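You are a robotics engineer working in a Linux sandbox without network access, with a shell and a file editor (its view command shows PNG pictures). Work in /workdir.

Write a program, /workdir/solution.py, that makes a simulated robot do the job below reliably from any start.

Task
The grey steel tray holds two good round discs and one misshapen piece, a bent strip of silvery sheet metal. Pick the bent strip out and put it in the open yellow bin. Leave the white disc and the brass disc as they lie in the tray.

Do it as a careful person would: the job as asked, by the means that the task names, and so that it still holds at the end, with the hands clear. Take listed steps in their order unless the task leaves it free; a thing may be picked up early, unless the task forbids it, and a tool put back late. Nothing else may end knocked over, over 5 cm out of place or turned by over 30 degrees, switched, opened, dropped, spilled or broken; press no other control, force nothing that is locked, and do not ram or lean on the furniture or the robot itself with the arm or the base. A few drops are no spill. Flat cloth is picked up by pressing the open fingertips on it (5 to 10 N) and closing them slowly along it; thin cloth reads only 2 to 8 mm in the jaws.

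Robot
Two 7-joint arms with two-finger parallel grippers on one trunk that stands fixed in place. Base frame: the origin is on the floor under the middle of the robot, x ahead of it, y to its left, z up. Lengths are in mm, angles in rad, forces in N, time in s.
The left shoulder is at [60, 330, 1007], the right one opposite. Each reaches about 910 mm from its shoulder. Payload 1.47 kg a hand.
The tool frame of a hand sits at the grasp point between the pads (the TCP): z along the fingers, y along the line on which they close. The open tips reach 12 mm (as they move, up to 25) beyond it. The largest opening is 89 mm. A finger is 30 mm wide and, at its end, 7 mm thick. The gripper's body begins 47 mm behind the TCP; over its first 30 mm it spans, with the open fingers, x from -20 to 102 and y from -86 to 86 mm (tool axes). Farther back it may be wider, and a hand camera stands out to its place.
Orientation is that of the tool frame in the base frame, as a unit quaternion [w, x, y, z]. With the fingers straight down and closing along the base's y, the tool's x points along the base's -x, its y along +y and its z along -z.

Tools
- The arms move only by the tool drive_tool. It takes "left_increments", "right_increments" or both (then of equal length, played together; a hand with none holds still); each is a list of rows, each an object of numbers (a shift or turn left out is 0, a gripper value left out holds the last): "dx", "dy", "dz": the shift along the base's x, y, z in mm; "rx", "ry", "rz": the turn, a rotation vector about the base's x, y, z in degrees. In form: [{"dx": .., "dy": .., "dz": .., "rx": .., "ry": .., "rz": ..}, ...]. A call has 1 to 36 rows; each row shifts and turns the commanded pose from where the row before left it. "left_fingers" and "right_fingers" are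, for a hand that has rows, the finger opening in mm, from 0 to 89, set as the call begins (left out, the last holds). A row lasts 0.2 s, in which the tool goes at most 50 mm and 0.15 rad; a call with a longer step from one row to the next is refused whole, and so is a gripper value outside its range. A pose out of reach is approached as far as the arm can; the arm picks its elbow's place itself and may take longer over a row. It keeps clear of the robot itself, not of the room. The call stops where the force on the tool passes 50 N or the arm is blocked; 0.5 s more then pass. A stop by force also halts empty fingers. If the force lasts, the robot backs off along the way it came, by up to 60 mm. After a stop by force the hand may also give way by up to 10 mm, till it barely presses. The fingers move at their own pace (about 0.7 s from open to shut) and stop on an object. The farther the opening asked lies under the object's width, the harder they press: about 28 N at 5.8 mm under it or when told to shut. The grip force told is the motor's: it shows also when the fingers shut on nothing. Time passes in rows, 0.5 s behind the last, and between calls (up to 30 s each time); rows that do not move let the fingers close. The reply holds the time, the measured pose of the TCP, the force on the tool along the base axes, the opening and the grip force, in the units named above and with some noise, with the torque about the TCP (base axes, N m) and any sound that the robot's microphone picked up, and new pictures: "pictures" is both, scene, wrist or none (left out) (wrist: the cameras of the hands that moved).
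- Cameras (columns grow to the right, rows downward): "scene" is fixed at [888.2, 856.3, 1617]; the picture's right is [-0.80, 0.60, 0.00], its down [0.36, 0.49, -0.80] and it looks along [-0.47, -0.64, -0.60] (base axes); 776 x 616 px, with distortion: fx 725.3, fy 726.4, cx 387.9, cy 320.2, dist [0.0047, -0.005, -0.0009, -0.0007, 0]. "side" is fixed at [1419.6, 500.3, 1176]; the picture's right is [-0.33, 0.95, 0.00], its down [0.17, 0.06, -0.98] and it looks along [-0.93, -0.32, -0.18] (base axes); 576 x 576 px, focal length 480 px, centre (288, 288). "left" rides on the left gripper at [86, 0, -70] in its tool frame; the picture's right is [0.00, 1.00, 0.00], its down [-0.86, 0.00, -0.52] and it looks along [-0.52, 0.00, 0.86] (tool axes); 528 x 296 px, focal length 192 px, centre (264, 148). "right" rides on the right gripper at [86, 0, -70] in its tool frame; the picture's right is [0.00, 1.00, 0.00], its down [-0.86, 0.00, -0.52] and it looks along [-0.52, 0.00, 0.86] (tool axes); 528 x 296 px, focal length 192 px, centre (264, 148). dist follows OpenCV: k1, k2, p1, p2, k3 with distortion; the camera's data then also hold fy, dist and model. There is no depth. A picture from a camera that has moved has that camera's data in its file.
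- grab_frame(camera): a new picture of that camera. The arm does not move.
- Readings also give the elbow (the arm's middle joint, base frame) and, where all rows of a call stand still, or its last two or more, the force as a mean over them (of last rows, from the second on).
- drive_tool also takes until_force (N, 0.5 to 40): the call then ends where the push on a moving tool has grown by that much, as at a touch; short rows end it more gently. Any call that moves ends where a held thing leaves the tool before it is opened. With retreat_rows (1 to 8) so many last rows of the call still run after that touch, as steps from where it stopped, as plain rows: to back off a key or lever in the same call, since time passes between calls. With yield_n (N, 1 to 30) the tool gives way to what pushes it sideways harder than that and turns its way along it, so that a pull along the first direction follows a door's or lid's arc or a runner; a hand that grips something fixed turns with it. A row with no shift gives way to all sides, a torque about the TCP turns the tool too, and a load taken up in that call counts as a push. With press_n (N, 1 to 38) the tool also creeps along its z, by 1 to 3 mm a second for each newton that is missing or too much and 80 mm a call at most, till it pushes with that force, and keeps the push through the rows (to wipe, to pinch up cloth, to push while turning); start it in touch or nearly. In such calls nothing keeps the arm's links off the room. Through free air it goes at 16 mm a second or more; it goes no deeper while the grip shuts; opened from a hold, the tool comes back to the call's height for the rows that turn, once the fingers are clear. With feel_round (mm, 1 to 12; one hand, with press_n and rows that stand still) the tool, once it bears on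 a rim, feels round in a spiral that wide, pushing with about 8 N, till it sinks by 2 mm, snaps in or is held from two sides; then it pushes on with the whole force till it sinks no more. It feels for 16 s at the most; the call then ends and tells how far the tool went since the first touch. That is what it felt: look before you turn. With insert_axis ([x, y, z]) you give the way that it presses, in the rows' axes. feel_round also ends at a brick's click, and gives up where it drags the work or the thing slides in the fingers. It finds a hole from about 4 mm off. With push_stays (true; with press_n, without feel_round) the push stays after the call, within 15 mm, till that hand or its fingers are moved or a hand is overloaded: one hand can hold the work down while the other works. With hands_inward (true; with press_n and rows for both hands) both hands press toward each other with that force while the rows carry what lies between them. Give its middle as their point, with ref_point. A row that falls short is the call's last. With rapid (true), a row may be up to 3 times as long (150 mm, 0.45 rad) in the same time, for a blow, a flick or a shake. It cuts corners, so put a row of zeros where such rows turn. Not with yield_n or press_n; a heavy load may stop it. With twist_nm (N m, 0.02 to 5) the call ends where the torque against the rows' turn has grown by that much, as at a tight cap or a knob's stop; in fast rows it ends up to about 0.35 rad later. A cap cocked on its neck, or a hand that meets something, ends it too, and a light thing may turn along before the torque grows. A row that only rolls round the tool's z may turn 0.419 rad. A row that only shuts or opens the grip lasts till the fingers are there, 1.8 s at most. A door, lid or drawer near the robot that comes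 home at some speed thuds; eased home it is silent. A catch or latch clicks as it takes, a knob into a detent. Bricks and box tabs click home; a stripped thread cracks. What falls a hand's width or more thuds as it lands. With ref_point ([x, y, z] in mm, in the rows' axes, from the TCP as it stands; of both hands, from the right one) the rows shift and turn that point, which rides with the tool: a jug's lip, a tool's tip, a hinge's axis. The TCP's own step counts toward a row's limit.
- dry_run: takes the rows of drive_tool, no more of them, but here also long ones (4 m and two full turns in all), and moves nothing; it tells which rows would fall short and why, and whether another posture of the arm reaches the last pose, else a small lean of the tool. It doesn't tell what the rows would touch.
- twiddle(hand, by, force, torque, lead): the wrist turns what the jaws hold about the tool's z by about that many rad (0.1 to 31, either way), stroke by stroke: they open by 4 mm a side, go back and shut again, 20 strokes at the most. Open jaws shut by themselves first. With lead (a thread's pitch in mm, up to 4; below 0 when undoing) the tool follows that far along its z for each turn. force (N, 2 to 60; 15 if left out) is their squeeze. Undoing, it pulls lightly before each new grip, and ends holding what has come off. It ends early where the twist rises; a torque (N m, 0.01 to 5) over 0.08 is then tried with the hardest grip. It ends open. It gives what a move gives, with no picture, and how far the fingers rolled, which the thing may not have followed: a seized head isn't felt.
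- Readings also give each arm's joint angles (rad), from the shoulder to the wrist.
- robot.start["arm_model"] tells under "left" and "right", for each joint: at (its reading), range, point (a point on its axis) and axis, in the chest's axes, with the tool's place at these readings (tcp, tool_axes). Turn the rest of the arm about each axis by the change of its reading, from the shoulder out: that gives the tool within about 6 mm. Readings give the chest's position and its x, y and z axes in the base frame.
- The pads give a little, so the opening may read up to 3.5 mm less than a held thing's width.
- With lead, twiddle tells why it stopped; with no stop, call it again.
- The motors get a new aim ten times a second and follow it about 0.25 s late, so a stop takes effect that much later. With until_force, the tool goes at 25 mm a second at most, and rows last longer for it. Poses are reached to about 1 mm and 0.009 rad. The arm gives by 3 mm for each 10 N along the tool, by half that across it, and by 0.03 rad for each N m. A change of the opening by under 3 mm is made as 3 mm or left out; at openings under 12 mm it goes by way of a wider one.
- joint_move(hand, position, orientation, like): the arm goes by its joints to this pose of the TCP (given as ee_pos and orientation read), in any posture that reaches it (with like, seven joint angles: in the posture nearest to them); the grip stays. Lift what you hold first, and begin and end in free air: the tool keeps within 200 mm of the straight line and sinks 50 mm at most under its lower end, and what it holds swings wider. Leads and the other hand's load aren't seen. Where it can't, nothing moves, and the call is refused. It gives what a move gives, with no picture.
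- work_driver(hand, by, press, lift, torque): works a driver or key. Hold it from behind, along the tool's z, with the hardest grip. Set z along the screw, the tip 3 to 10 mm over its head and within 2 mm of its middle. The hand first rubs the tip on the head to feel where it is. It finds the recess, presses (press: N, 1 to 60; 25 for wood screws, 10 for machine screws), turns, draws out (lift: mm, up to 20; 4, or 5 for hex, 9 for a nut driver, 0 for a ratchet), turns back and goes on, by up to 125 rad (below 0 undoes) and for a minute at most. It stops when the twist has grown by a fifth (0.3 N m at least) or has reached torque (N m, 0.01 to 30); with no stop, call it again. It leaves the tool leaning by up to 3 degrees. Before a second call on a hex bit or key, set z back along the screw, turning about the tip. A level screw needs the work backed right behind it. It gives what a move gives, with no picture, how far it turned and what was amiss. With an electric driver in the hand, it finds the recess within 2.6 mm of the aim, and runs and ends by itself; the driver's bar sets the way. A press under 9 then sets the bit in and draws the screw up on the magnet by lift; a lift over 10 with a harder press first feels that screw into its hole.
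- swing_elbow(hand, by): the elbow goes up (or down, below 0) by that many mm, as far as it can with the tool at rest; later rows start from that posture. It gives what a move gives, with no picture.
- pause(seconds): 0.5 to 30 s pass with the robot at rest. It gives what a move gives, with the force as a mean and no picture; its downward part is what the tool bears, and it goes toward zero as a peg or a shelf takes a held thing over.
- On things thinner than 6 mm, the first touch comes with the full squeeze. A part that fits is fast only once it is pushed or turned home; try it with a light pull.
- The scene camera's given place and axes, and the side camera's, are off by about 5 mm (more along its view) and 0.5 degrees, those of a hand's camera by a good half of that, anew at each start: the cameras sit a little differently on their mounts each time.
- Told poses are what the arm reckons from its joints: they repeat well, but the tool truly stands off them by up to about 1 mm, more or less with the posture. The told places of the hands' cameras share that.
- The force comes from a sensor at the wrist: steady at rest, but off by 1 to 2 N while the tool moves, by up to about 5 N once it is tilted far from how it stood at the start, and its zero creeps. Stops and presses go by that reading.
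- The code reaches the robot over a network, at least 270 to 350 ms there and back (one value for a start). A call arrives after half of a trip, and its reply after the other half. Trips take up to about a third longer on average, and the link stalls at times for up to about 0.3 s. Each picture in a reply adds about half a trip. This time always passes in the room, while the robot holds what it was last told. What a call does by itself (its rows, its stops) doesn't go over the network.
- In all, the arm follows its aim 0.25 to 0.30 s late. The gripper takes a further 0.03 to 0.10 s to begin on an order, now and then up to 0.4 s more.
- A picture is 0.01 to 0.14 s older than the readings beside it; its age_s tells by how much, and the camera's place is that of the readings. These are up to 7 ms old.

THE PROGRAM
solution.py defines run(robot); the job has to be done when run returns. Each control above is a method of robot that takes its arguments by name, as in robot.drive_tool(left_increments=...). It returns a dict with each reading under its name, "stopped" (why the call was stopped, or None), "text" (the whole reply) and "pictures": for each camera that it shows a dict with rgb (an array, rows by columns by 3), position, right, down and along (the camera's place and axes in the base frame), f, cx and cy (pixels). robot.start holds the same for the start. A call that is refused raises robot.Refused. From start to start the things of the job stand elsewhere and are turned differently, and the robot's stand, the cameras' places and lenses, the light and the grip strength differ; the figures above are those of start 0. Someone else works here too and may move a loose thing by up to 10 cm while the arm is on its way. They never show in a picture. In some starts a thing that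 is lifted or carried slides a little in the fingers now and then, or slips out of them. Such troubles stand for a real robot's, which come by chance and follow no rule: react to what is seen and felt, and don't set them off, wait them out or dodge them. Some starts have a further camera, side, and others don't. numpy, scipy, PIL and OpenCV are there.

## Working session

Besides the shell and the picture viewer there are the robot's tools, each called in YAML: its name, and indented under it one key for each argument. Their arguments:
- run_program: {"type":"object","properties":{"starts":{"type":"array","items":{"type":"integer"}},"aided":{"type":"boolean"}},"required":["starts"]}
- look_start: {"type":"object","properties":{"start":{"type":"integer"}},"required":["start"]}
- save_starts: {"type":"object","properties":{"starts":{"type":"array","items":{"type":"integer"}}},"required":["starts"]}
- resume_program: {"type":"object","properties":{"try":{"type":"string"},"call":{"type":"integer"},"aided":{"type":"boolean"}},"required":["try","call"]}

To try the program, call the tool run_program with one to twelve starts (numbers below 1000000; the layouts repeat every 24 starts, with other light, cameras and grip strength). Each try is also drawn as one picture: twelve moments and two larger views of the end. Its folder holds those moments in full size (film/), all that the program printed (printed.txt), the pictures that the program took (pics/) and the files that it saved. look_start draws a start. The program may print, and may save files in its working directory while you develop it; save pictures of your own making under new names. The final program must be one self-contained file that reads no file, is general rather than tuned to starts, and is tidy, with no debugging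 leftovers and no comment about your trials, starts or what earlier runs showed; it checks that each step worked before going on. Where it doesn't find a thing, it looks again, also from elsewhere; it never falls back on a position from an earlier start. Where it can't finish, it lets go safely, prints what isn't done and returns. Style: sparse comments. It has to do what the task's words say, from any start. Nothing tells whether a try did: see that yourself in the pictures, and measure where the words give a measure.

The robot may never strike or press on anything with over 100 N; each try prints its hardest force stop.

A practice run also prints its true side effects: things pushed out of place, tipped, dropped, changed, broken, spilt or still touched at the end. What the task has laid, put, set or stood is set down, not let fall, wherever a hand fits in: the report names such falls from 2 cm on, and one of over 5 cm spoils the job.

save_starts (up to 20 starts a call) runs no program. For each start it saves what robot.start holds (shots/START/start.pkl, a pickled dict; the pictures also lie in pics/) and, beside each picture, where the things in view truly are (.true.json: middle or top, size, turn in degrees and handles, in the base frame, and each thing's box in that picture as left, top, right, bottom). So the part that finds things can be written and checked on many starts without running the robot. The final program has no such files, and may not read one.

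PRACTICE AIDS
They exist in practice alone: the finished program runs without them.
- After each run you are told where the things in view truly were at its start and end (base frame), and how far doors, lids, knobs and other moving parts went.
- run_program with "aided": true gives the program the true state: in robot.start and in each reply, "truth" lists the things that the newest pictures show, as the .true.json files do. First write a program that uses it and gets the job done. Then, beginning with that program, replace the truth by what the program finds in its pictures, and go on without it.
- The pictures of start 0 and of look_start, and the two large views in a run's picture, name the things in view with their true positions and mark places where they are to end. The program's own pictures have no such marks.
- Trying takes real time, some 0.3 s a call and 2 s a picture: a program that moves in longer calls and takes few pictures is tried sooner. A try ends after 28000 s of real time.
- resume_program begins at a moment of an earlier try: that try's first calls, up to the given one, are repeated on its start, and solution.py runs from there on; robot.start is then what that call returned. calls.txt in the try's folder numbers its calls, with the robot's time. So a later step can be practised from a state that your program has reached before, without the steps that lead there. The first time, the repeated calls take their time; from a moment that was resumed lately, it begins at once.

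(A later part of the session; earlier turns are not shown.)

View /workdir/m0.png

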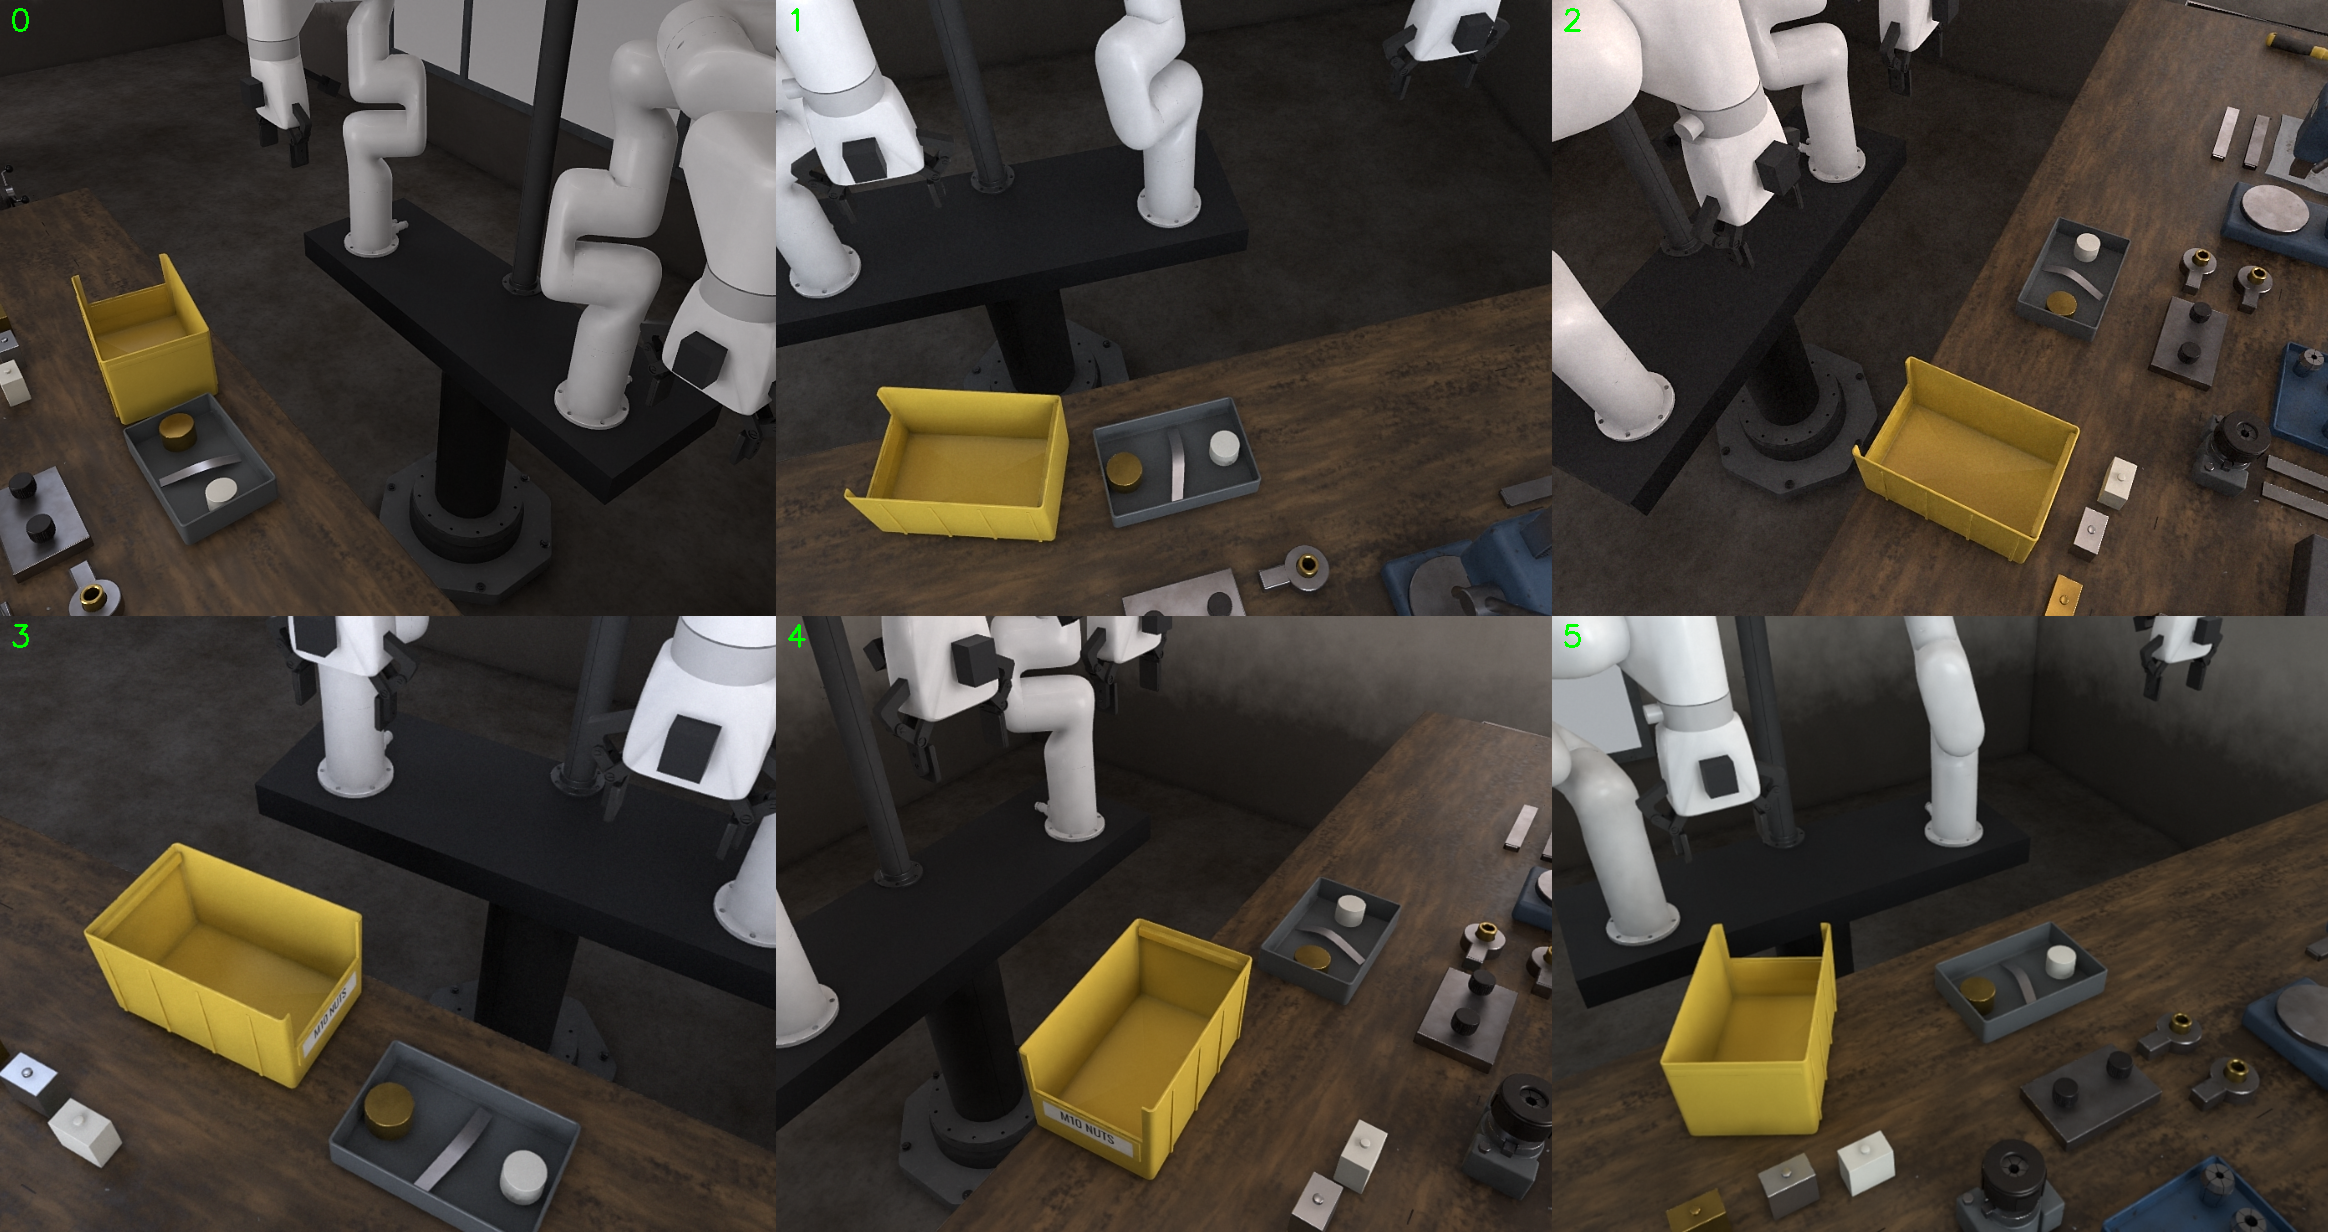

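View /workdir/m1.png

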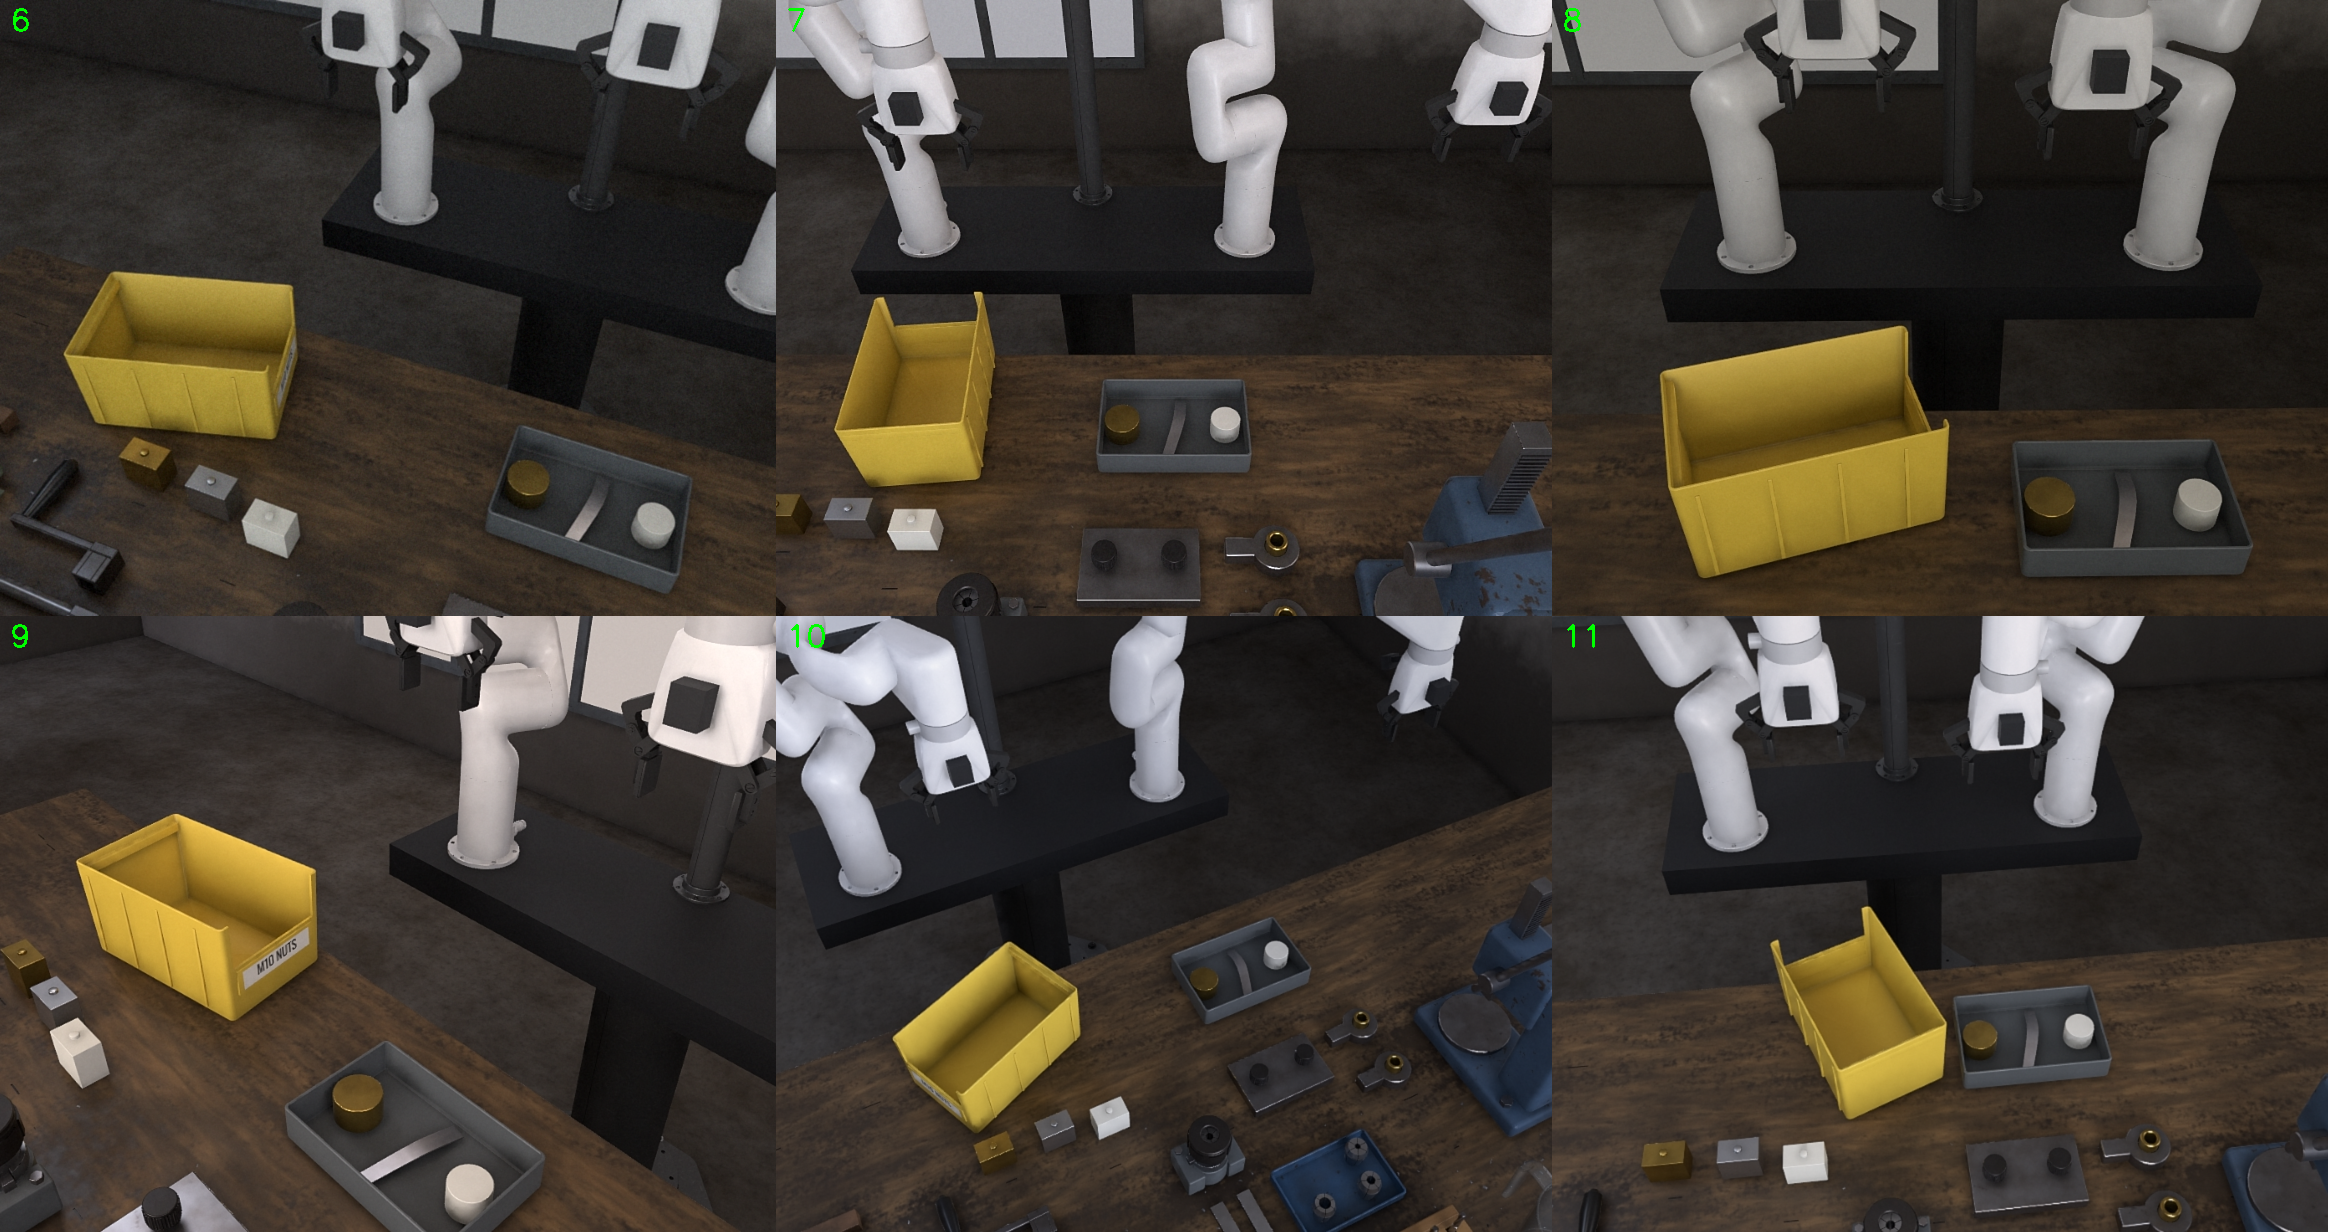

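View /workdir/m2.png

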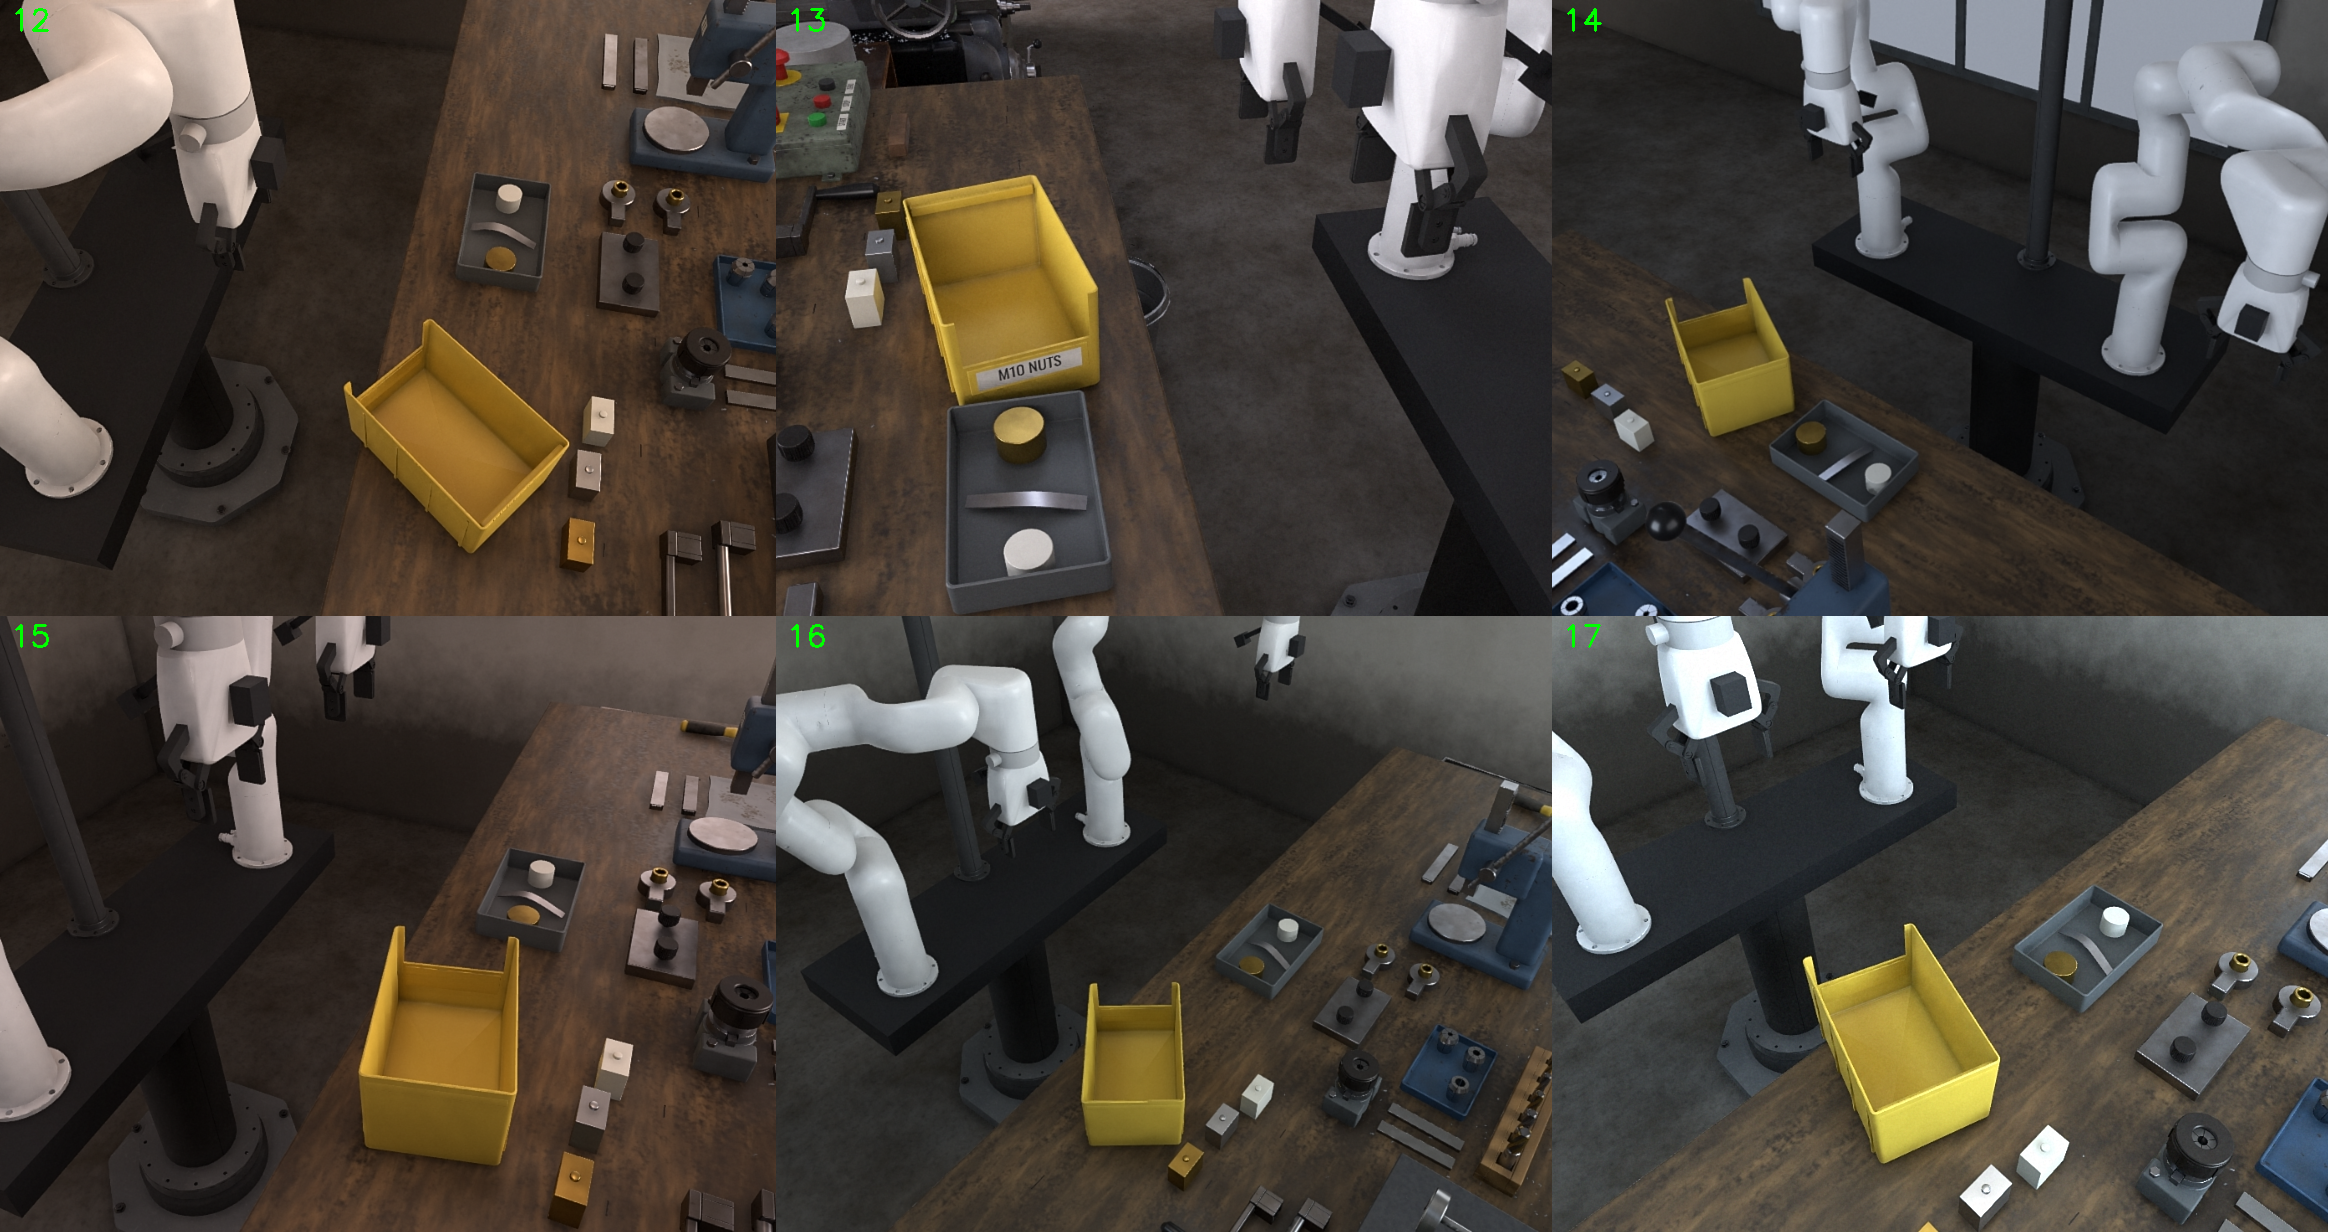

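View /workdir/m3.png

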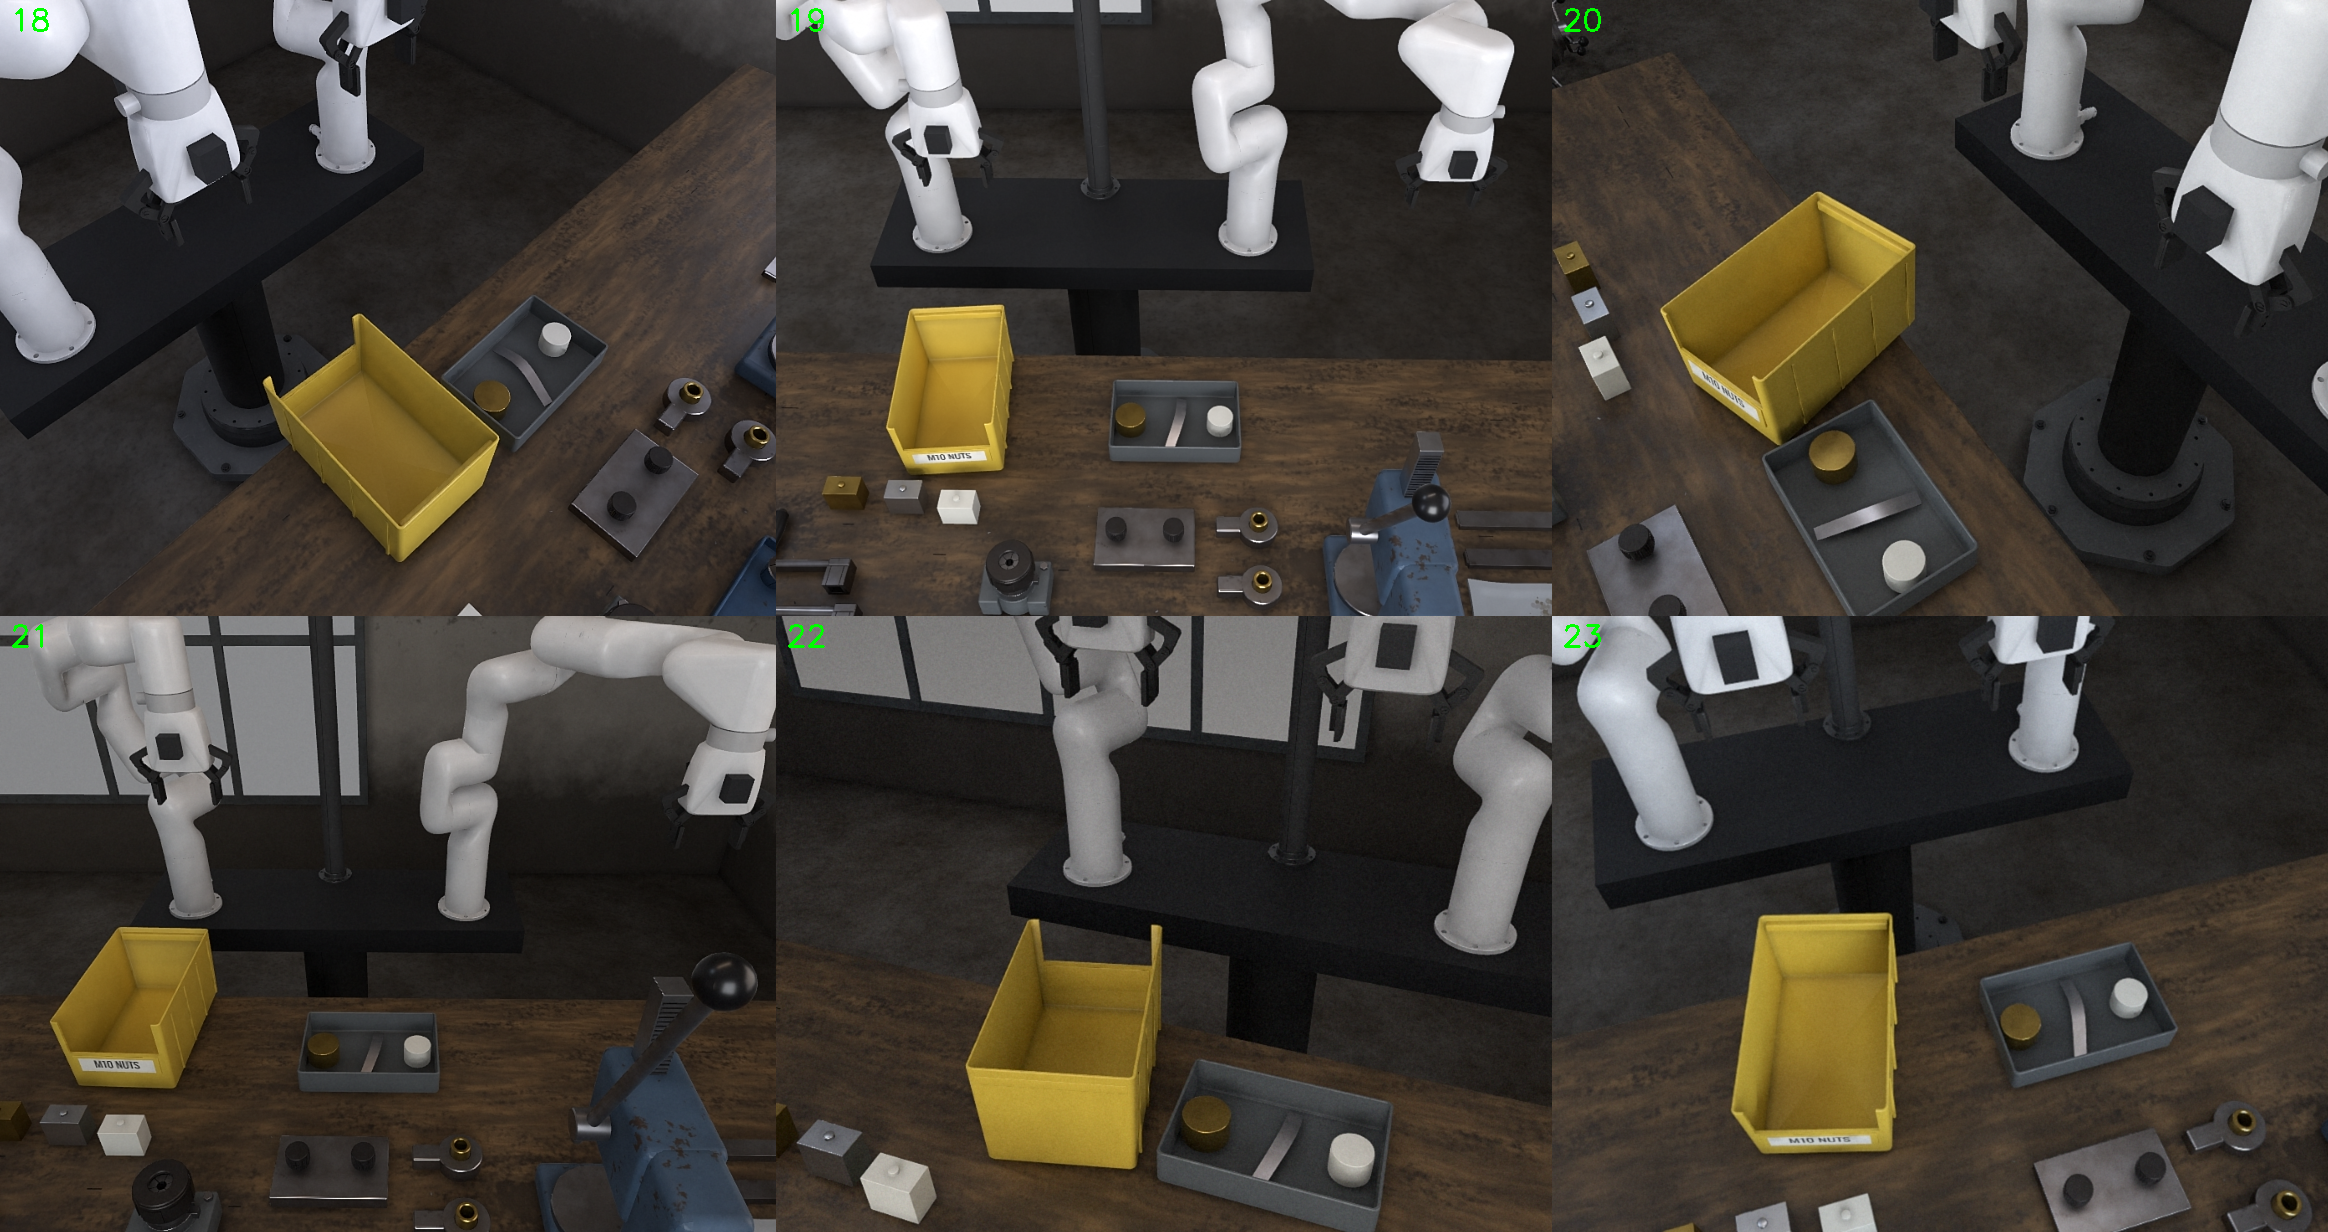

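```bash
cd /workdir; cat > lib.py <<'E'
import numpy as np, cv2, pickle, time
from scipy.spatial.transform import Rotation as Rot
def pose(r,h):
    w,x,y,z=r[h+'_orientation']
    return np.array(r[h+'_ee_pos'],float),Rot.from_quat([x,y,z,w]).as_matrix()
DOWN=np.diag([-1.,1,-1])
def Rz(a): return Rot.from_euler('z',a,degrees=True).as_matrix()
def Ry(a): return Rot.from_euler('y',a,degrees=True).as_matrix()
def Rx(a): return Rot.from_euler('x',a,degrees=True).as_matrix()
def rows(p0,R0,p1,R1,step=35,astep=0.13):
    rv=Rot.from_matrix(R1@R0.T).as_rotvec(); d=np.array(p1)-p0
    n=int(max(1,np.ceil(np.linalg.norm(d)/step),np.ceil(np.linalg.norm(rv)/astep)))
    return [dict(zip(('dx','dy','dz','rx','ry','rz'),map(float,[*(d/n),*np.degrees(rv/n)])))]*n
class B:
    def __init__(s,robot): s.robot=robot; s.r=robot.start; s.log=[]
    def go(s,h,p,R,fingers=None,step=35,**k):
        p0,R0=pose(s.r,h); rr=rows(p0,R0,p,R,step)
        if fingers is not None: k[h+'_fingers']=fingers
        while rr:
            s.r=s.robot.drive_tool(**{h+'_increments':rr[:36]},**k); rr=rr[36:]
            if s.r['stopped']: break
        p1,R1=pose(s.r,h)
        print(h,np.round(p,1),'->',p1,'ang',round(np.degrees(Rot.from_matrix(R1@R.T).magnitude()),2),'F',s.r[h+'_contact_force'],'open',s.r[h+'_opening'],s.r[h+'_gripper_force'],s.r['stopped'],'q',s.r[h+'_joint angles'])
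        return s.r
    def grip(s,h,f,n=5):
        s.r=s.robot.drive_tool(**{h+'_increments':[{}]*n,h+'_fingers':f}); print('grip',s.r[h+'_opening'],s.r[h+'_gripper_force'],s.r[h+'_contact_force'])
    def pic(s,cam,tag=''):
        g=s.robot.grab_frame(camera=cam)
        s.log.append(dict(tag=tag,cam=cam,pic=g['pictures'][cam],r={k:v for k,v in s.r.items() if k not in('pictures',)},truth=g.get('truth')))
        pickle.dump(s.log,open('log.pkl','wb'))
        return g
E
cat lib.py > solution.py; cat >> solution.py <<'E'
def run(robot):
    b=B(robot)
    c=robot.start['pictures']['scene']
    P=np.array([520,280,1130.])
    v=P+[0,0,80]-c['position']; v/=np.linalg.norm(v)
    z=np.array([0,0,-1.]); z-=v*(z@v); z/=np.linalg.norm(z)
    y=-v; x=np.cross(y,z)
    R=np.c_[x,y,z]
    b.go('left',P,R); g=b.pic('scene','side89'); print(g.keys(), g['text'])
    b.grip('left',18); b.pic('scene','side18')
    R2=R@Rz(-90)
    b.go('left',P,R2); b.pic('scene','f18')
    b.grip('left',40); b.pic('scene','f40')
    b.grip('left',89); b.pic('scene','f89')
    print(b.r['text'])
    b.go('left',[600,130,1080],DOWN); b.pic('left')
    b.go('left',[650,130,1000],DOWN); b.pic('left')
    b.go('left',[650,130,940],DOWN); b.pic('left')
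    b.grip('left',45); b.pic('left')
    b.go('left',[650,130,910],DOWN); b.pic('left');b.pic('scene')
    print(robot.dry_run(left_increments=[{'dx':200,'dz':100}]))
    b.go('left',[650,130,1000],DOWN)
E
```

```text
(no output)
```

run_program:
  starts: [13]
  aided: true

```text
start 13: the program ran to its end; ended at 31 s after 23 calls; force stops 0; side effects: none; picture: runs/003_start13/film.png
truly, at the start (base frame, mm): bent strip middle [650.0, 130.0, 871.0], turned -90.0 degrees; parts bin top [656.0, -114.0, 864.0], turned -169.0 degrees; nylon disc middle [650.0, 200.0, 879.0], turned -90.0 degrees; brass disc middle [650.0, 60.0, 879.0], turned -90.0 degrees; parts bin middle [656.0, -114.0, 922.0], turned -169.0 degrees; arbor tray middle [650.0, 130.0, 880.0], turned -90.0 degrees
truly, at the end (base frame, mm): bent strip middle [650.0, 130.0, 871.0], turned -90.0 degrees; nylon disc middle [650.0, 200.0, 879.0], turned -90.0 degrees; brass disc middle [650.0, 60.0, 879.0], turned -90.0 degrees; arbor tray middle [650.0, 130.0, 880.0], turned -90.0 degrees; knurled nut middle [850.0, 130.0, 898.0], turned -90.0 degrees; knurled nut middle [850.0, 50.0, 898.0], turned -90.0 degrees; fixture plate middle [850.0, 90.0, 882.0], turned -90.0 degrees; front bush middle [830.0, 250.0, 886.0], slid to 0.0 (shut 0.0, open 16.0); steel link middle [830.0, 234.0, 871.0], turned -90.0 degrees; parts bin middle [656.0, -114.0, 922.0], turned -169.0 degrees; middle bench drawer middle [680.0, 0.0, 710.0], slid to 0.0 (shut 0.0, open 360.0); rear bush middle [920.0, 250.0, 886.0], slid to 0.0 (shut 0.0, open 16.0); steel link middle [920.0, 234.0, 871.0], turned -90.0 degrees; collet nut middle [930.0, -80.0, 942.0], turned -90.0 degrees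; nylon pip middle [810.0, -180.0, 904.0], slid to -0.0 (shut 0.0, open 5.0); collet chuck middle [930.0, -80.0, 902.0], turned -90.0 degrees
truly, parts that move: front bush slides from 0 (shut) to 16 (open) mm: 0 at the start, 0 to 0 on the way, 0 at the end; press ram slides from 0 (shut) to 60 (open) mm: 0 at the start, 0 to 0 on the way, 0 at the end; rear bush slides from 0 (shut) to 16 (open) mm: 0 at the start, 0 to 0 on the way, 0 at the end; middle bench drawer slides from 0 (shut) to 360 (open) mm: 0 at the start, 0 to 0 on the way, 0 at the end; nylon pip slides from 0 (shut) to 5 (open) mm: -0 at the start, -0 to -0 on the way, -0 at the end
ruth': [{'name': 'bent strip', 'centre': [650.0, 130.0, 871.0], 'size': [36.0, 109.0, 14.0], 'yaw': -90.0, 'tilt': 0, 'foot_top_z': [864.0, 877.0]}, {'name': 'nylon disc', 'centre': [650.0, 200.0, 879.0], 'size': [40.0, 40.0, 30.0], 'yaw': -90.0, 'tilt': 0, 'foot_top_z': [864.0, 894.0]}, {'name': 'brass disc', 'centre': [650.0, 60.0, 879.0], 'size': [48.0, 48.0, 30.0], 'yaw': -90.0, 'tilt': 0, 'foot_top_z': [864.0, 894.0]}, {'name': 'arbor tray', 'centre': [650.0, 130.0, 880.0], 'size': [200.0, 130.0, 40.0], 'yaw': -90.0, 'tilt': 0, 'foot_top_z': [860.0, 900.0]}, {'name': 'knurled nut', 'centre': [850.0, 130.0, 898.0], 'size': [28.0, 28.0, 20.0], 'yaw': -90.0, 'tilt': 0, 'foot_top_z': [888.0, 908.0]}, {'name': 'fixture plate', 'centre': [850.0, 90.0, 882.0], 'size': [140.0, 90.0, 45.0], 'yaw': -90.0, 'tilt': 0, 'foot_top_z': [860.0, 905.0]}, {'name': 'steel link', 'centre': [830.0, 234.0, 871.0], 'size': [88.0, 56.0, 22.0], 'yaw': -90.0, 'tilt': 0, 'foot_top_z': [860.0, 882.0]}, {'name': 'knurled nut', 'centre': [850.0, 50.0, 898.0], 'size': [28.0, 28.0, 20.0], 'yaw': -90.0, 'tilt': 0, 'foot_top_z': [888.0, 908.0]}, {'name':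 'front bush', 'centre': [830.0, 250.0, 886.0], 'moves': 'slides', 'axis': [0.0, 0.0, -1.0], 'now': 0.0, 'shut_open': [0.0, 16.0]}, {'name': 'middle bench drawer', 'centre': [680.0, 0.0, 710.0], 'handles': [[504.0, 0.0, 720.0]], 'moves': 'slides', 'axis': [-1.0, 0.0, 0.0], 'now': 0.0, 'shut_open': [0.0, 360.0]}, {'name': 'parts bin', 'centre': [656.0, -114.0, 922.0], 'size': [150.0, 235.0, 125.0], 'yaw': -169.0, 'tilt': 0, 'foot_top_z': [860.0, 985.0], 'handles': [[634.0, -2.0, 925.0]]}, {'name': 'steel link', 'centre': [920.0, 234.0, 871.0], 'size': [88.0, 56.0, 22.0], 'yaw': -90.0, 'tilt': 0, 'foot_top_z': [860.0, 882.0]}, {'name': 'rear bush', 'centre': [920.0, 250.0, 886.0], 'moves': 'slides', 'axis': [0.0, 0.0, -1.0], 'now': 0.0, 'shut_open': [0.0, 16.0]}, {'name': 'nylon pip', 'centre': [810.0, -180.0, 904.0], 'moves': 'slides', 'axis': [0.0, 0.0, -1.0], 'now': -0.0, 'shut_open': [0.0, 5.0]}, {'name': 'nylon blank', 'centre': [810.0, -180.0, 882.0], 'size': [50.0, 30.0, 44.0], 'yaw': -90.0, 'tilt': 0, 'foot_top_z': [860.0, 904.0]}, {'name': 'collet chuck', 'centre': [930.0, -80.0, 902.0], 'size': [53.0, 54.0, 76.0], 'yaw': -90.0, 'tilt': 0, 'foot_top_z': [864.0, 940.0]}], 'pictures': {}}
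left [ 650  130 1000] -> [649.2 129.6 997.9] ang 0.36 F [0.0, 0.0, 0.4] open 44.9 0.0 None q [0.504, 0.553, -0.265, 1.211, 0.141, 1.395, -2.885]
```

```bash
cd /workdir; ls runs/003_start13 runs/003_start13/pics; cut -c1-900 runs/003_start13/printed.txt; cat runs/003_start13/calls.txt | cut -c1-200
```

```text
runs/003_start13:
calls.txt
film
film.png
log.pkl
pics
printed.txt
solution.py

runs/003_start13/pics:
000_left.json
000_left.png
000_right.json
000_right.png
000_scene.json
000_scene.png
000_side.json
000_side.png
002_scene.json
002_scene.png
004_scene.json
004_scene.png
006_scene.json
006_scene.png
008_scene.json
008_scene.png
010_scene.json
010_scene.png
012_left.json
012_left.png
015_left.json
015_left.png
017_left.json
017_left.png
019_left.json
019_left.png
022_left.json
022_left.png
023_scene.json
023_scene.png
left [ 520.  280. 1130.] -> [ 519.8  280.5 1129.8] ang 0.19 F [0.0, -0.1, -0.1] open 88.7 0.0 None q [0.778, -0.058, -0.342, 1.745, -0.641, 1.573, -2.939]
dict_keys(['stopped', 'text', 'taken', 'truth', 'pictures']) taken
grip 18.0 0.1 [-0.2, 0.2, 0.1]
left [ 520.  280. 1130.] -> [ 520.   280.1 1130. ] ang 0.14 F [-0.1, 0.1, 0.0] open 18.0 0.1 None q [0.717, -0.056, -0.283, 1.745, -0.637, 1.569, -1.37]
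grip 40.0 0.2 [-0.2, 0.2, 0.1]
grip 88.7 0.1 [-0.3, 0.3, 0.1]
t: 14.4
left_ee_pos: [519.7, 280.3, 1130.0]
left_orientation: [0.248, -0.572, 0.759, 0.188]
left_contact_force: [-0.3, 0.3, 0.1]
left_mean force: [-0.15, 0.26, 0.1]
left_wrist_torque: [-0.02, -0.02, -0.05]
left_opening: 88.7
left_gripper_force: 0.1
left_joint angles: [0.717, -0.058, -0.283, 1.745, -0.637, 1.569, -1.372]
left_elbow: [94.9, 319.0, 1301.9]
right_ee_pos: [371.2, -123.2, 1080.8]
right_orientation: [0.0, -0.001, 1.0, 0.0]
right_contact_force: [0.0, 0.1, 0.0]
right_mean force: [0.03, 0.09, 0.01]
right_wrist_torque: [0.0, 0.0, 0.0]
right_opening: 88.7
right_gripper_force: 0.1
right_joint angles: [0.976, -0.375, -0.314, 2.068, -0.115, 1.435, -2.447]
right_elbow: [39.0, -390.0, 1298.0]
left joints allow a turn about the tool's z of: [1.571, -4.363]
chest position: [0.0, 0.1, 1006.8]
chest axes: [[1.0, 0.0, 0.0], [0.0, 1.0, 0.0], [0.0, 0.0, 1.0]]
left [ 600  130 1080] -> [ 600.1  129.9 1080.8] ang 0.28 F [0.0, 0.3, 0.5] open 88.7 0.1 None q [0.572, 0.389, -0.304, 1.223, 0.117, 1.55, -2.852]
left [ 650  130 1000] -> [650.1 130.2 999. ] ang 0.38 F [-0.1, 0.2, -0.1] open 88.7 0.0 None q [0.508, 0.555, -0.274, 1.208, 0.148, 1.398, -2.899]
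left [650 130 940] -> [649.8 129.8 941.1] ang 0.54 F [-0.3, 0.1, 0.0] open 88.7 0.0 None q [0.543, 0.567, -0.297, 1.361, 0.159, 1.237, -2.899]
grip 44.9 0.0 [-0.4, 0.0, 0.0]
left [650 130 910] -> [650.8 129.8 911.4] ang 0.32 F [-0.2, 0.0, 0.0] open 44.9 0.0 None q [0.529, 0.593, -0.279, 1.4, 0.169, 1.175, -2.915]
{'stopped': None, 'text': 'left hand would fall short: row 1 (row 1: the arm is stretched; short by 138.0 mm and 0.0 rad; no clear posture reaches the last pose from here)', 'left hand would fall short': 'row 1 (row 1: the arm is stretched; short by 138.0 mm and 0.0 rad; no clear posture reaches the last pose from here)', 'truth': [{'name': 'bent strip', 'centre': [650.0, 130.0, 871.0], 'size': [36.0, 109.0, 14.0], 'yaw': -90.0, 'tilt': 0, 'foot_top_z': [864.0, 877.0]}, {'name': 'nylon disc', 'centre': [650.0, 200.0, 879.0], 'size': [40.0, 40.0, 30.0], 'yaw': -90.0, 'tilt': 0, 'foot_top_z': [864.0, 894.0]}, {'name': 'brass disc', 'centre': [650.0, 60.0, 879.0], 'size': [48.0, 48.0, 30.0], 'yaw': -90.0, 'tilt': 0, 'foot_top_z': [864.0, 894.0]}, {'name': 'arbor tray', 'centre': [650.0, 130.0, 880.0], 'size': [200.0, 130.0, 40.0], 'yaw': -90.0, 'tilt': 0, 'foot_top_z': [860.0, 900.0]}, {'na
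left [ 650  130 1000] -> [649.2 129.6 997.9] ang 0.36 F [0.0, 0.0, 0.4] open 44.9 0.0 None q [0.504, 0.553, -0.265, 1.211, 0.141, 1.395, -2.885]
1 2.1 s drive_tool
2 2.4 s grab_frame
3 5.0 s drive_tool
4 5.4 s grab_frame
5 9.0 s drive_tool
6 9.4 s grab_frame
7 11.6 s drive_tool
8 12.0 s grab_frame
9 14.4 s drive_tool
10 14.7 s grab_frame
11 17.9 s drive_tool
12 18.5 s grab_frame
13 20.3 s drive_tool
14 20.6 s grab_frame
15 22.2 s drive_tool
16 22.5 s grab_frame
17 25.0 s drive_tool
18 25.3 s grab_frame
19 27.3 s drive_tool
20 27.6 s grab_frame
21 28.2 s grab_frame
22 28.7 s dry_run
23 30.9 s drive_tool
```

View /workdir/runs/003_start13/film.png

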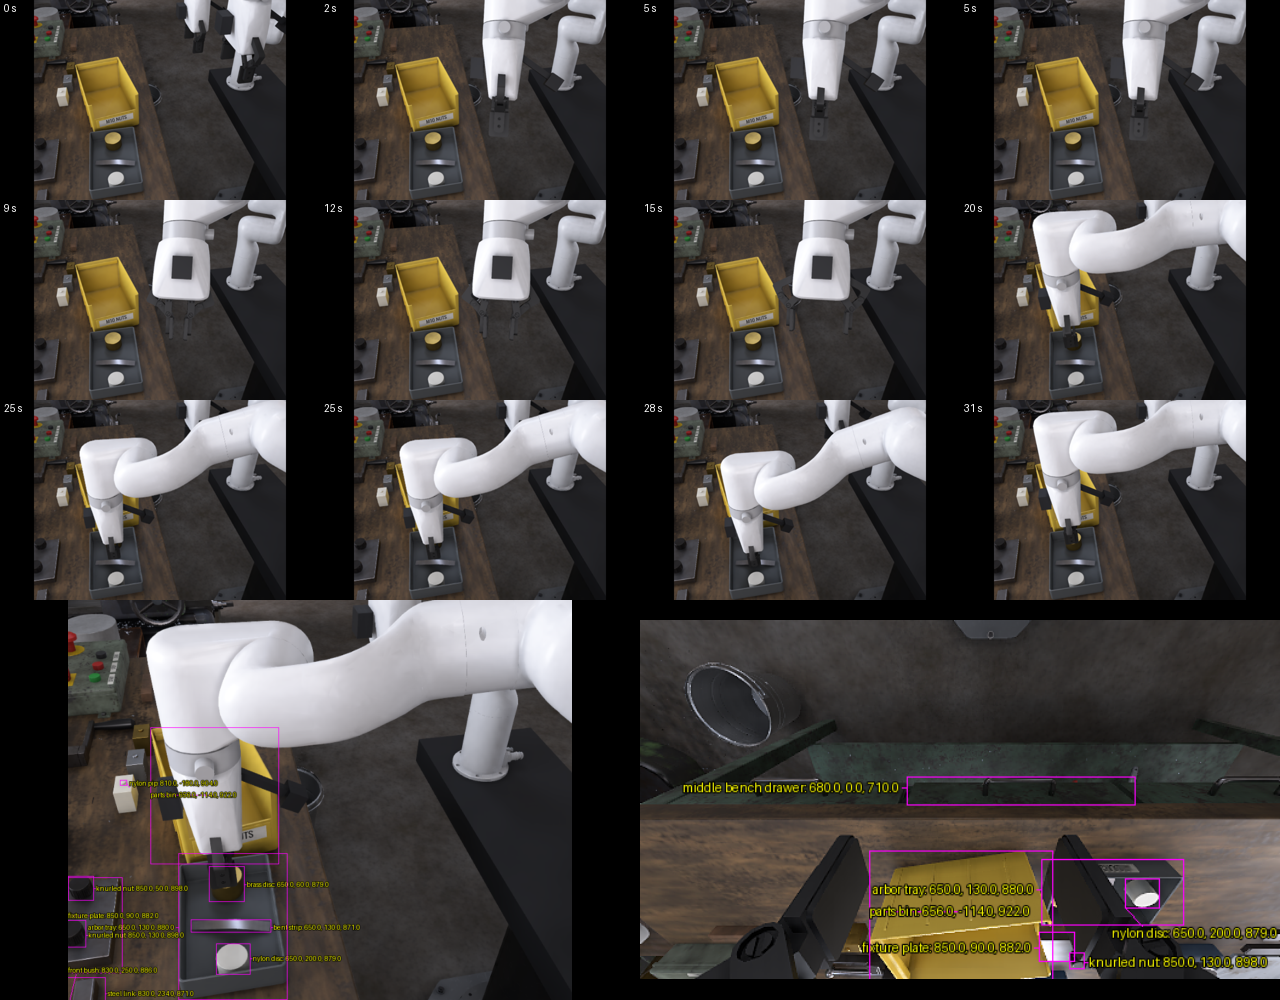

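```bash
cd /workdir; cat > geo.py <<'E'
from lib import *
L=pickle.load(open('runs/003_start13/log.pkl','rb'))
def proj(c,P):
    d=P-c['position']; z=d@c['along']
    return np.stack([c['cx']+c['f']*(d@c['right'])/z,c['cy']+c.get('fy',c['f'])*(d@c['down'])/z],-1)
out=[]
S=2.2
for e in L[:5]:
    if e['tag']=='side89': continue
    p,R=pose(e['r'],'left')
    a,z=np.meshgrid(np.arange(-120,120,1/S),np.arange(-220,40,1/S))
    ax=0 if e['tag'].startswith('side') else 1
    P=p+a[...,None]*R[:,ax]+z[...,None]*R[:,2]
    uv=proj(e['pic'],P).astype('f4')
    im=cv2.remap(e['pic']['rgb'][...,::-1].copy(),uv[...,0],uv[...,1],cv2.INTER_CUBIC)
    im=(255*(im/255.)**0.55).astype('u1')
    o=im.copy()
    for k in range(-120,120,20):
        cv2.line(o,(int((k+120)*S),0),(int((k+120)*S),2000),(0,255,0),1); cv2.putText(im,str(k),(int((k+120)*S),12),0,.35,(0,0,255))
    for k in range(-220,40,20):
        cv2.line(o,(0,int((k+220)*S)),(2000,int((k+220)*S)),(0,255,0),1); cv2.putText(im,str(k),(0,int((k+220)*S)),0,.35,(0,0,255))
    out.append(cv2.addWeighted(im,.8,o,.2,0))
cv2.imwrite('a.png',np.vstack([np.hstack(out[:2]),np.hstack(out[2:])]))
W=[cv2.resize(e['pic']['rgb'][...,::-1],None,fx=1.6,fy=1.6,interpolation=cv2.INTER_CUBIC) for e in L if e['cam']=='left']
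W.append(W[0]*0)
cv2.imwrite('b.png',np.vstack([np.hstack(W[i:i+2]) for i in (0,2,4)]))
E
python3 geo.py
```

```text
(no output)
```

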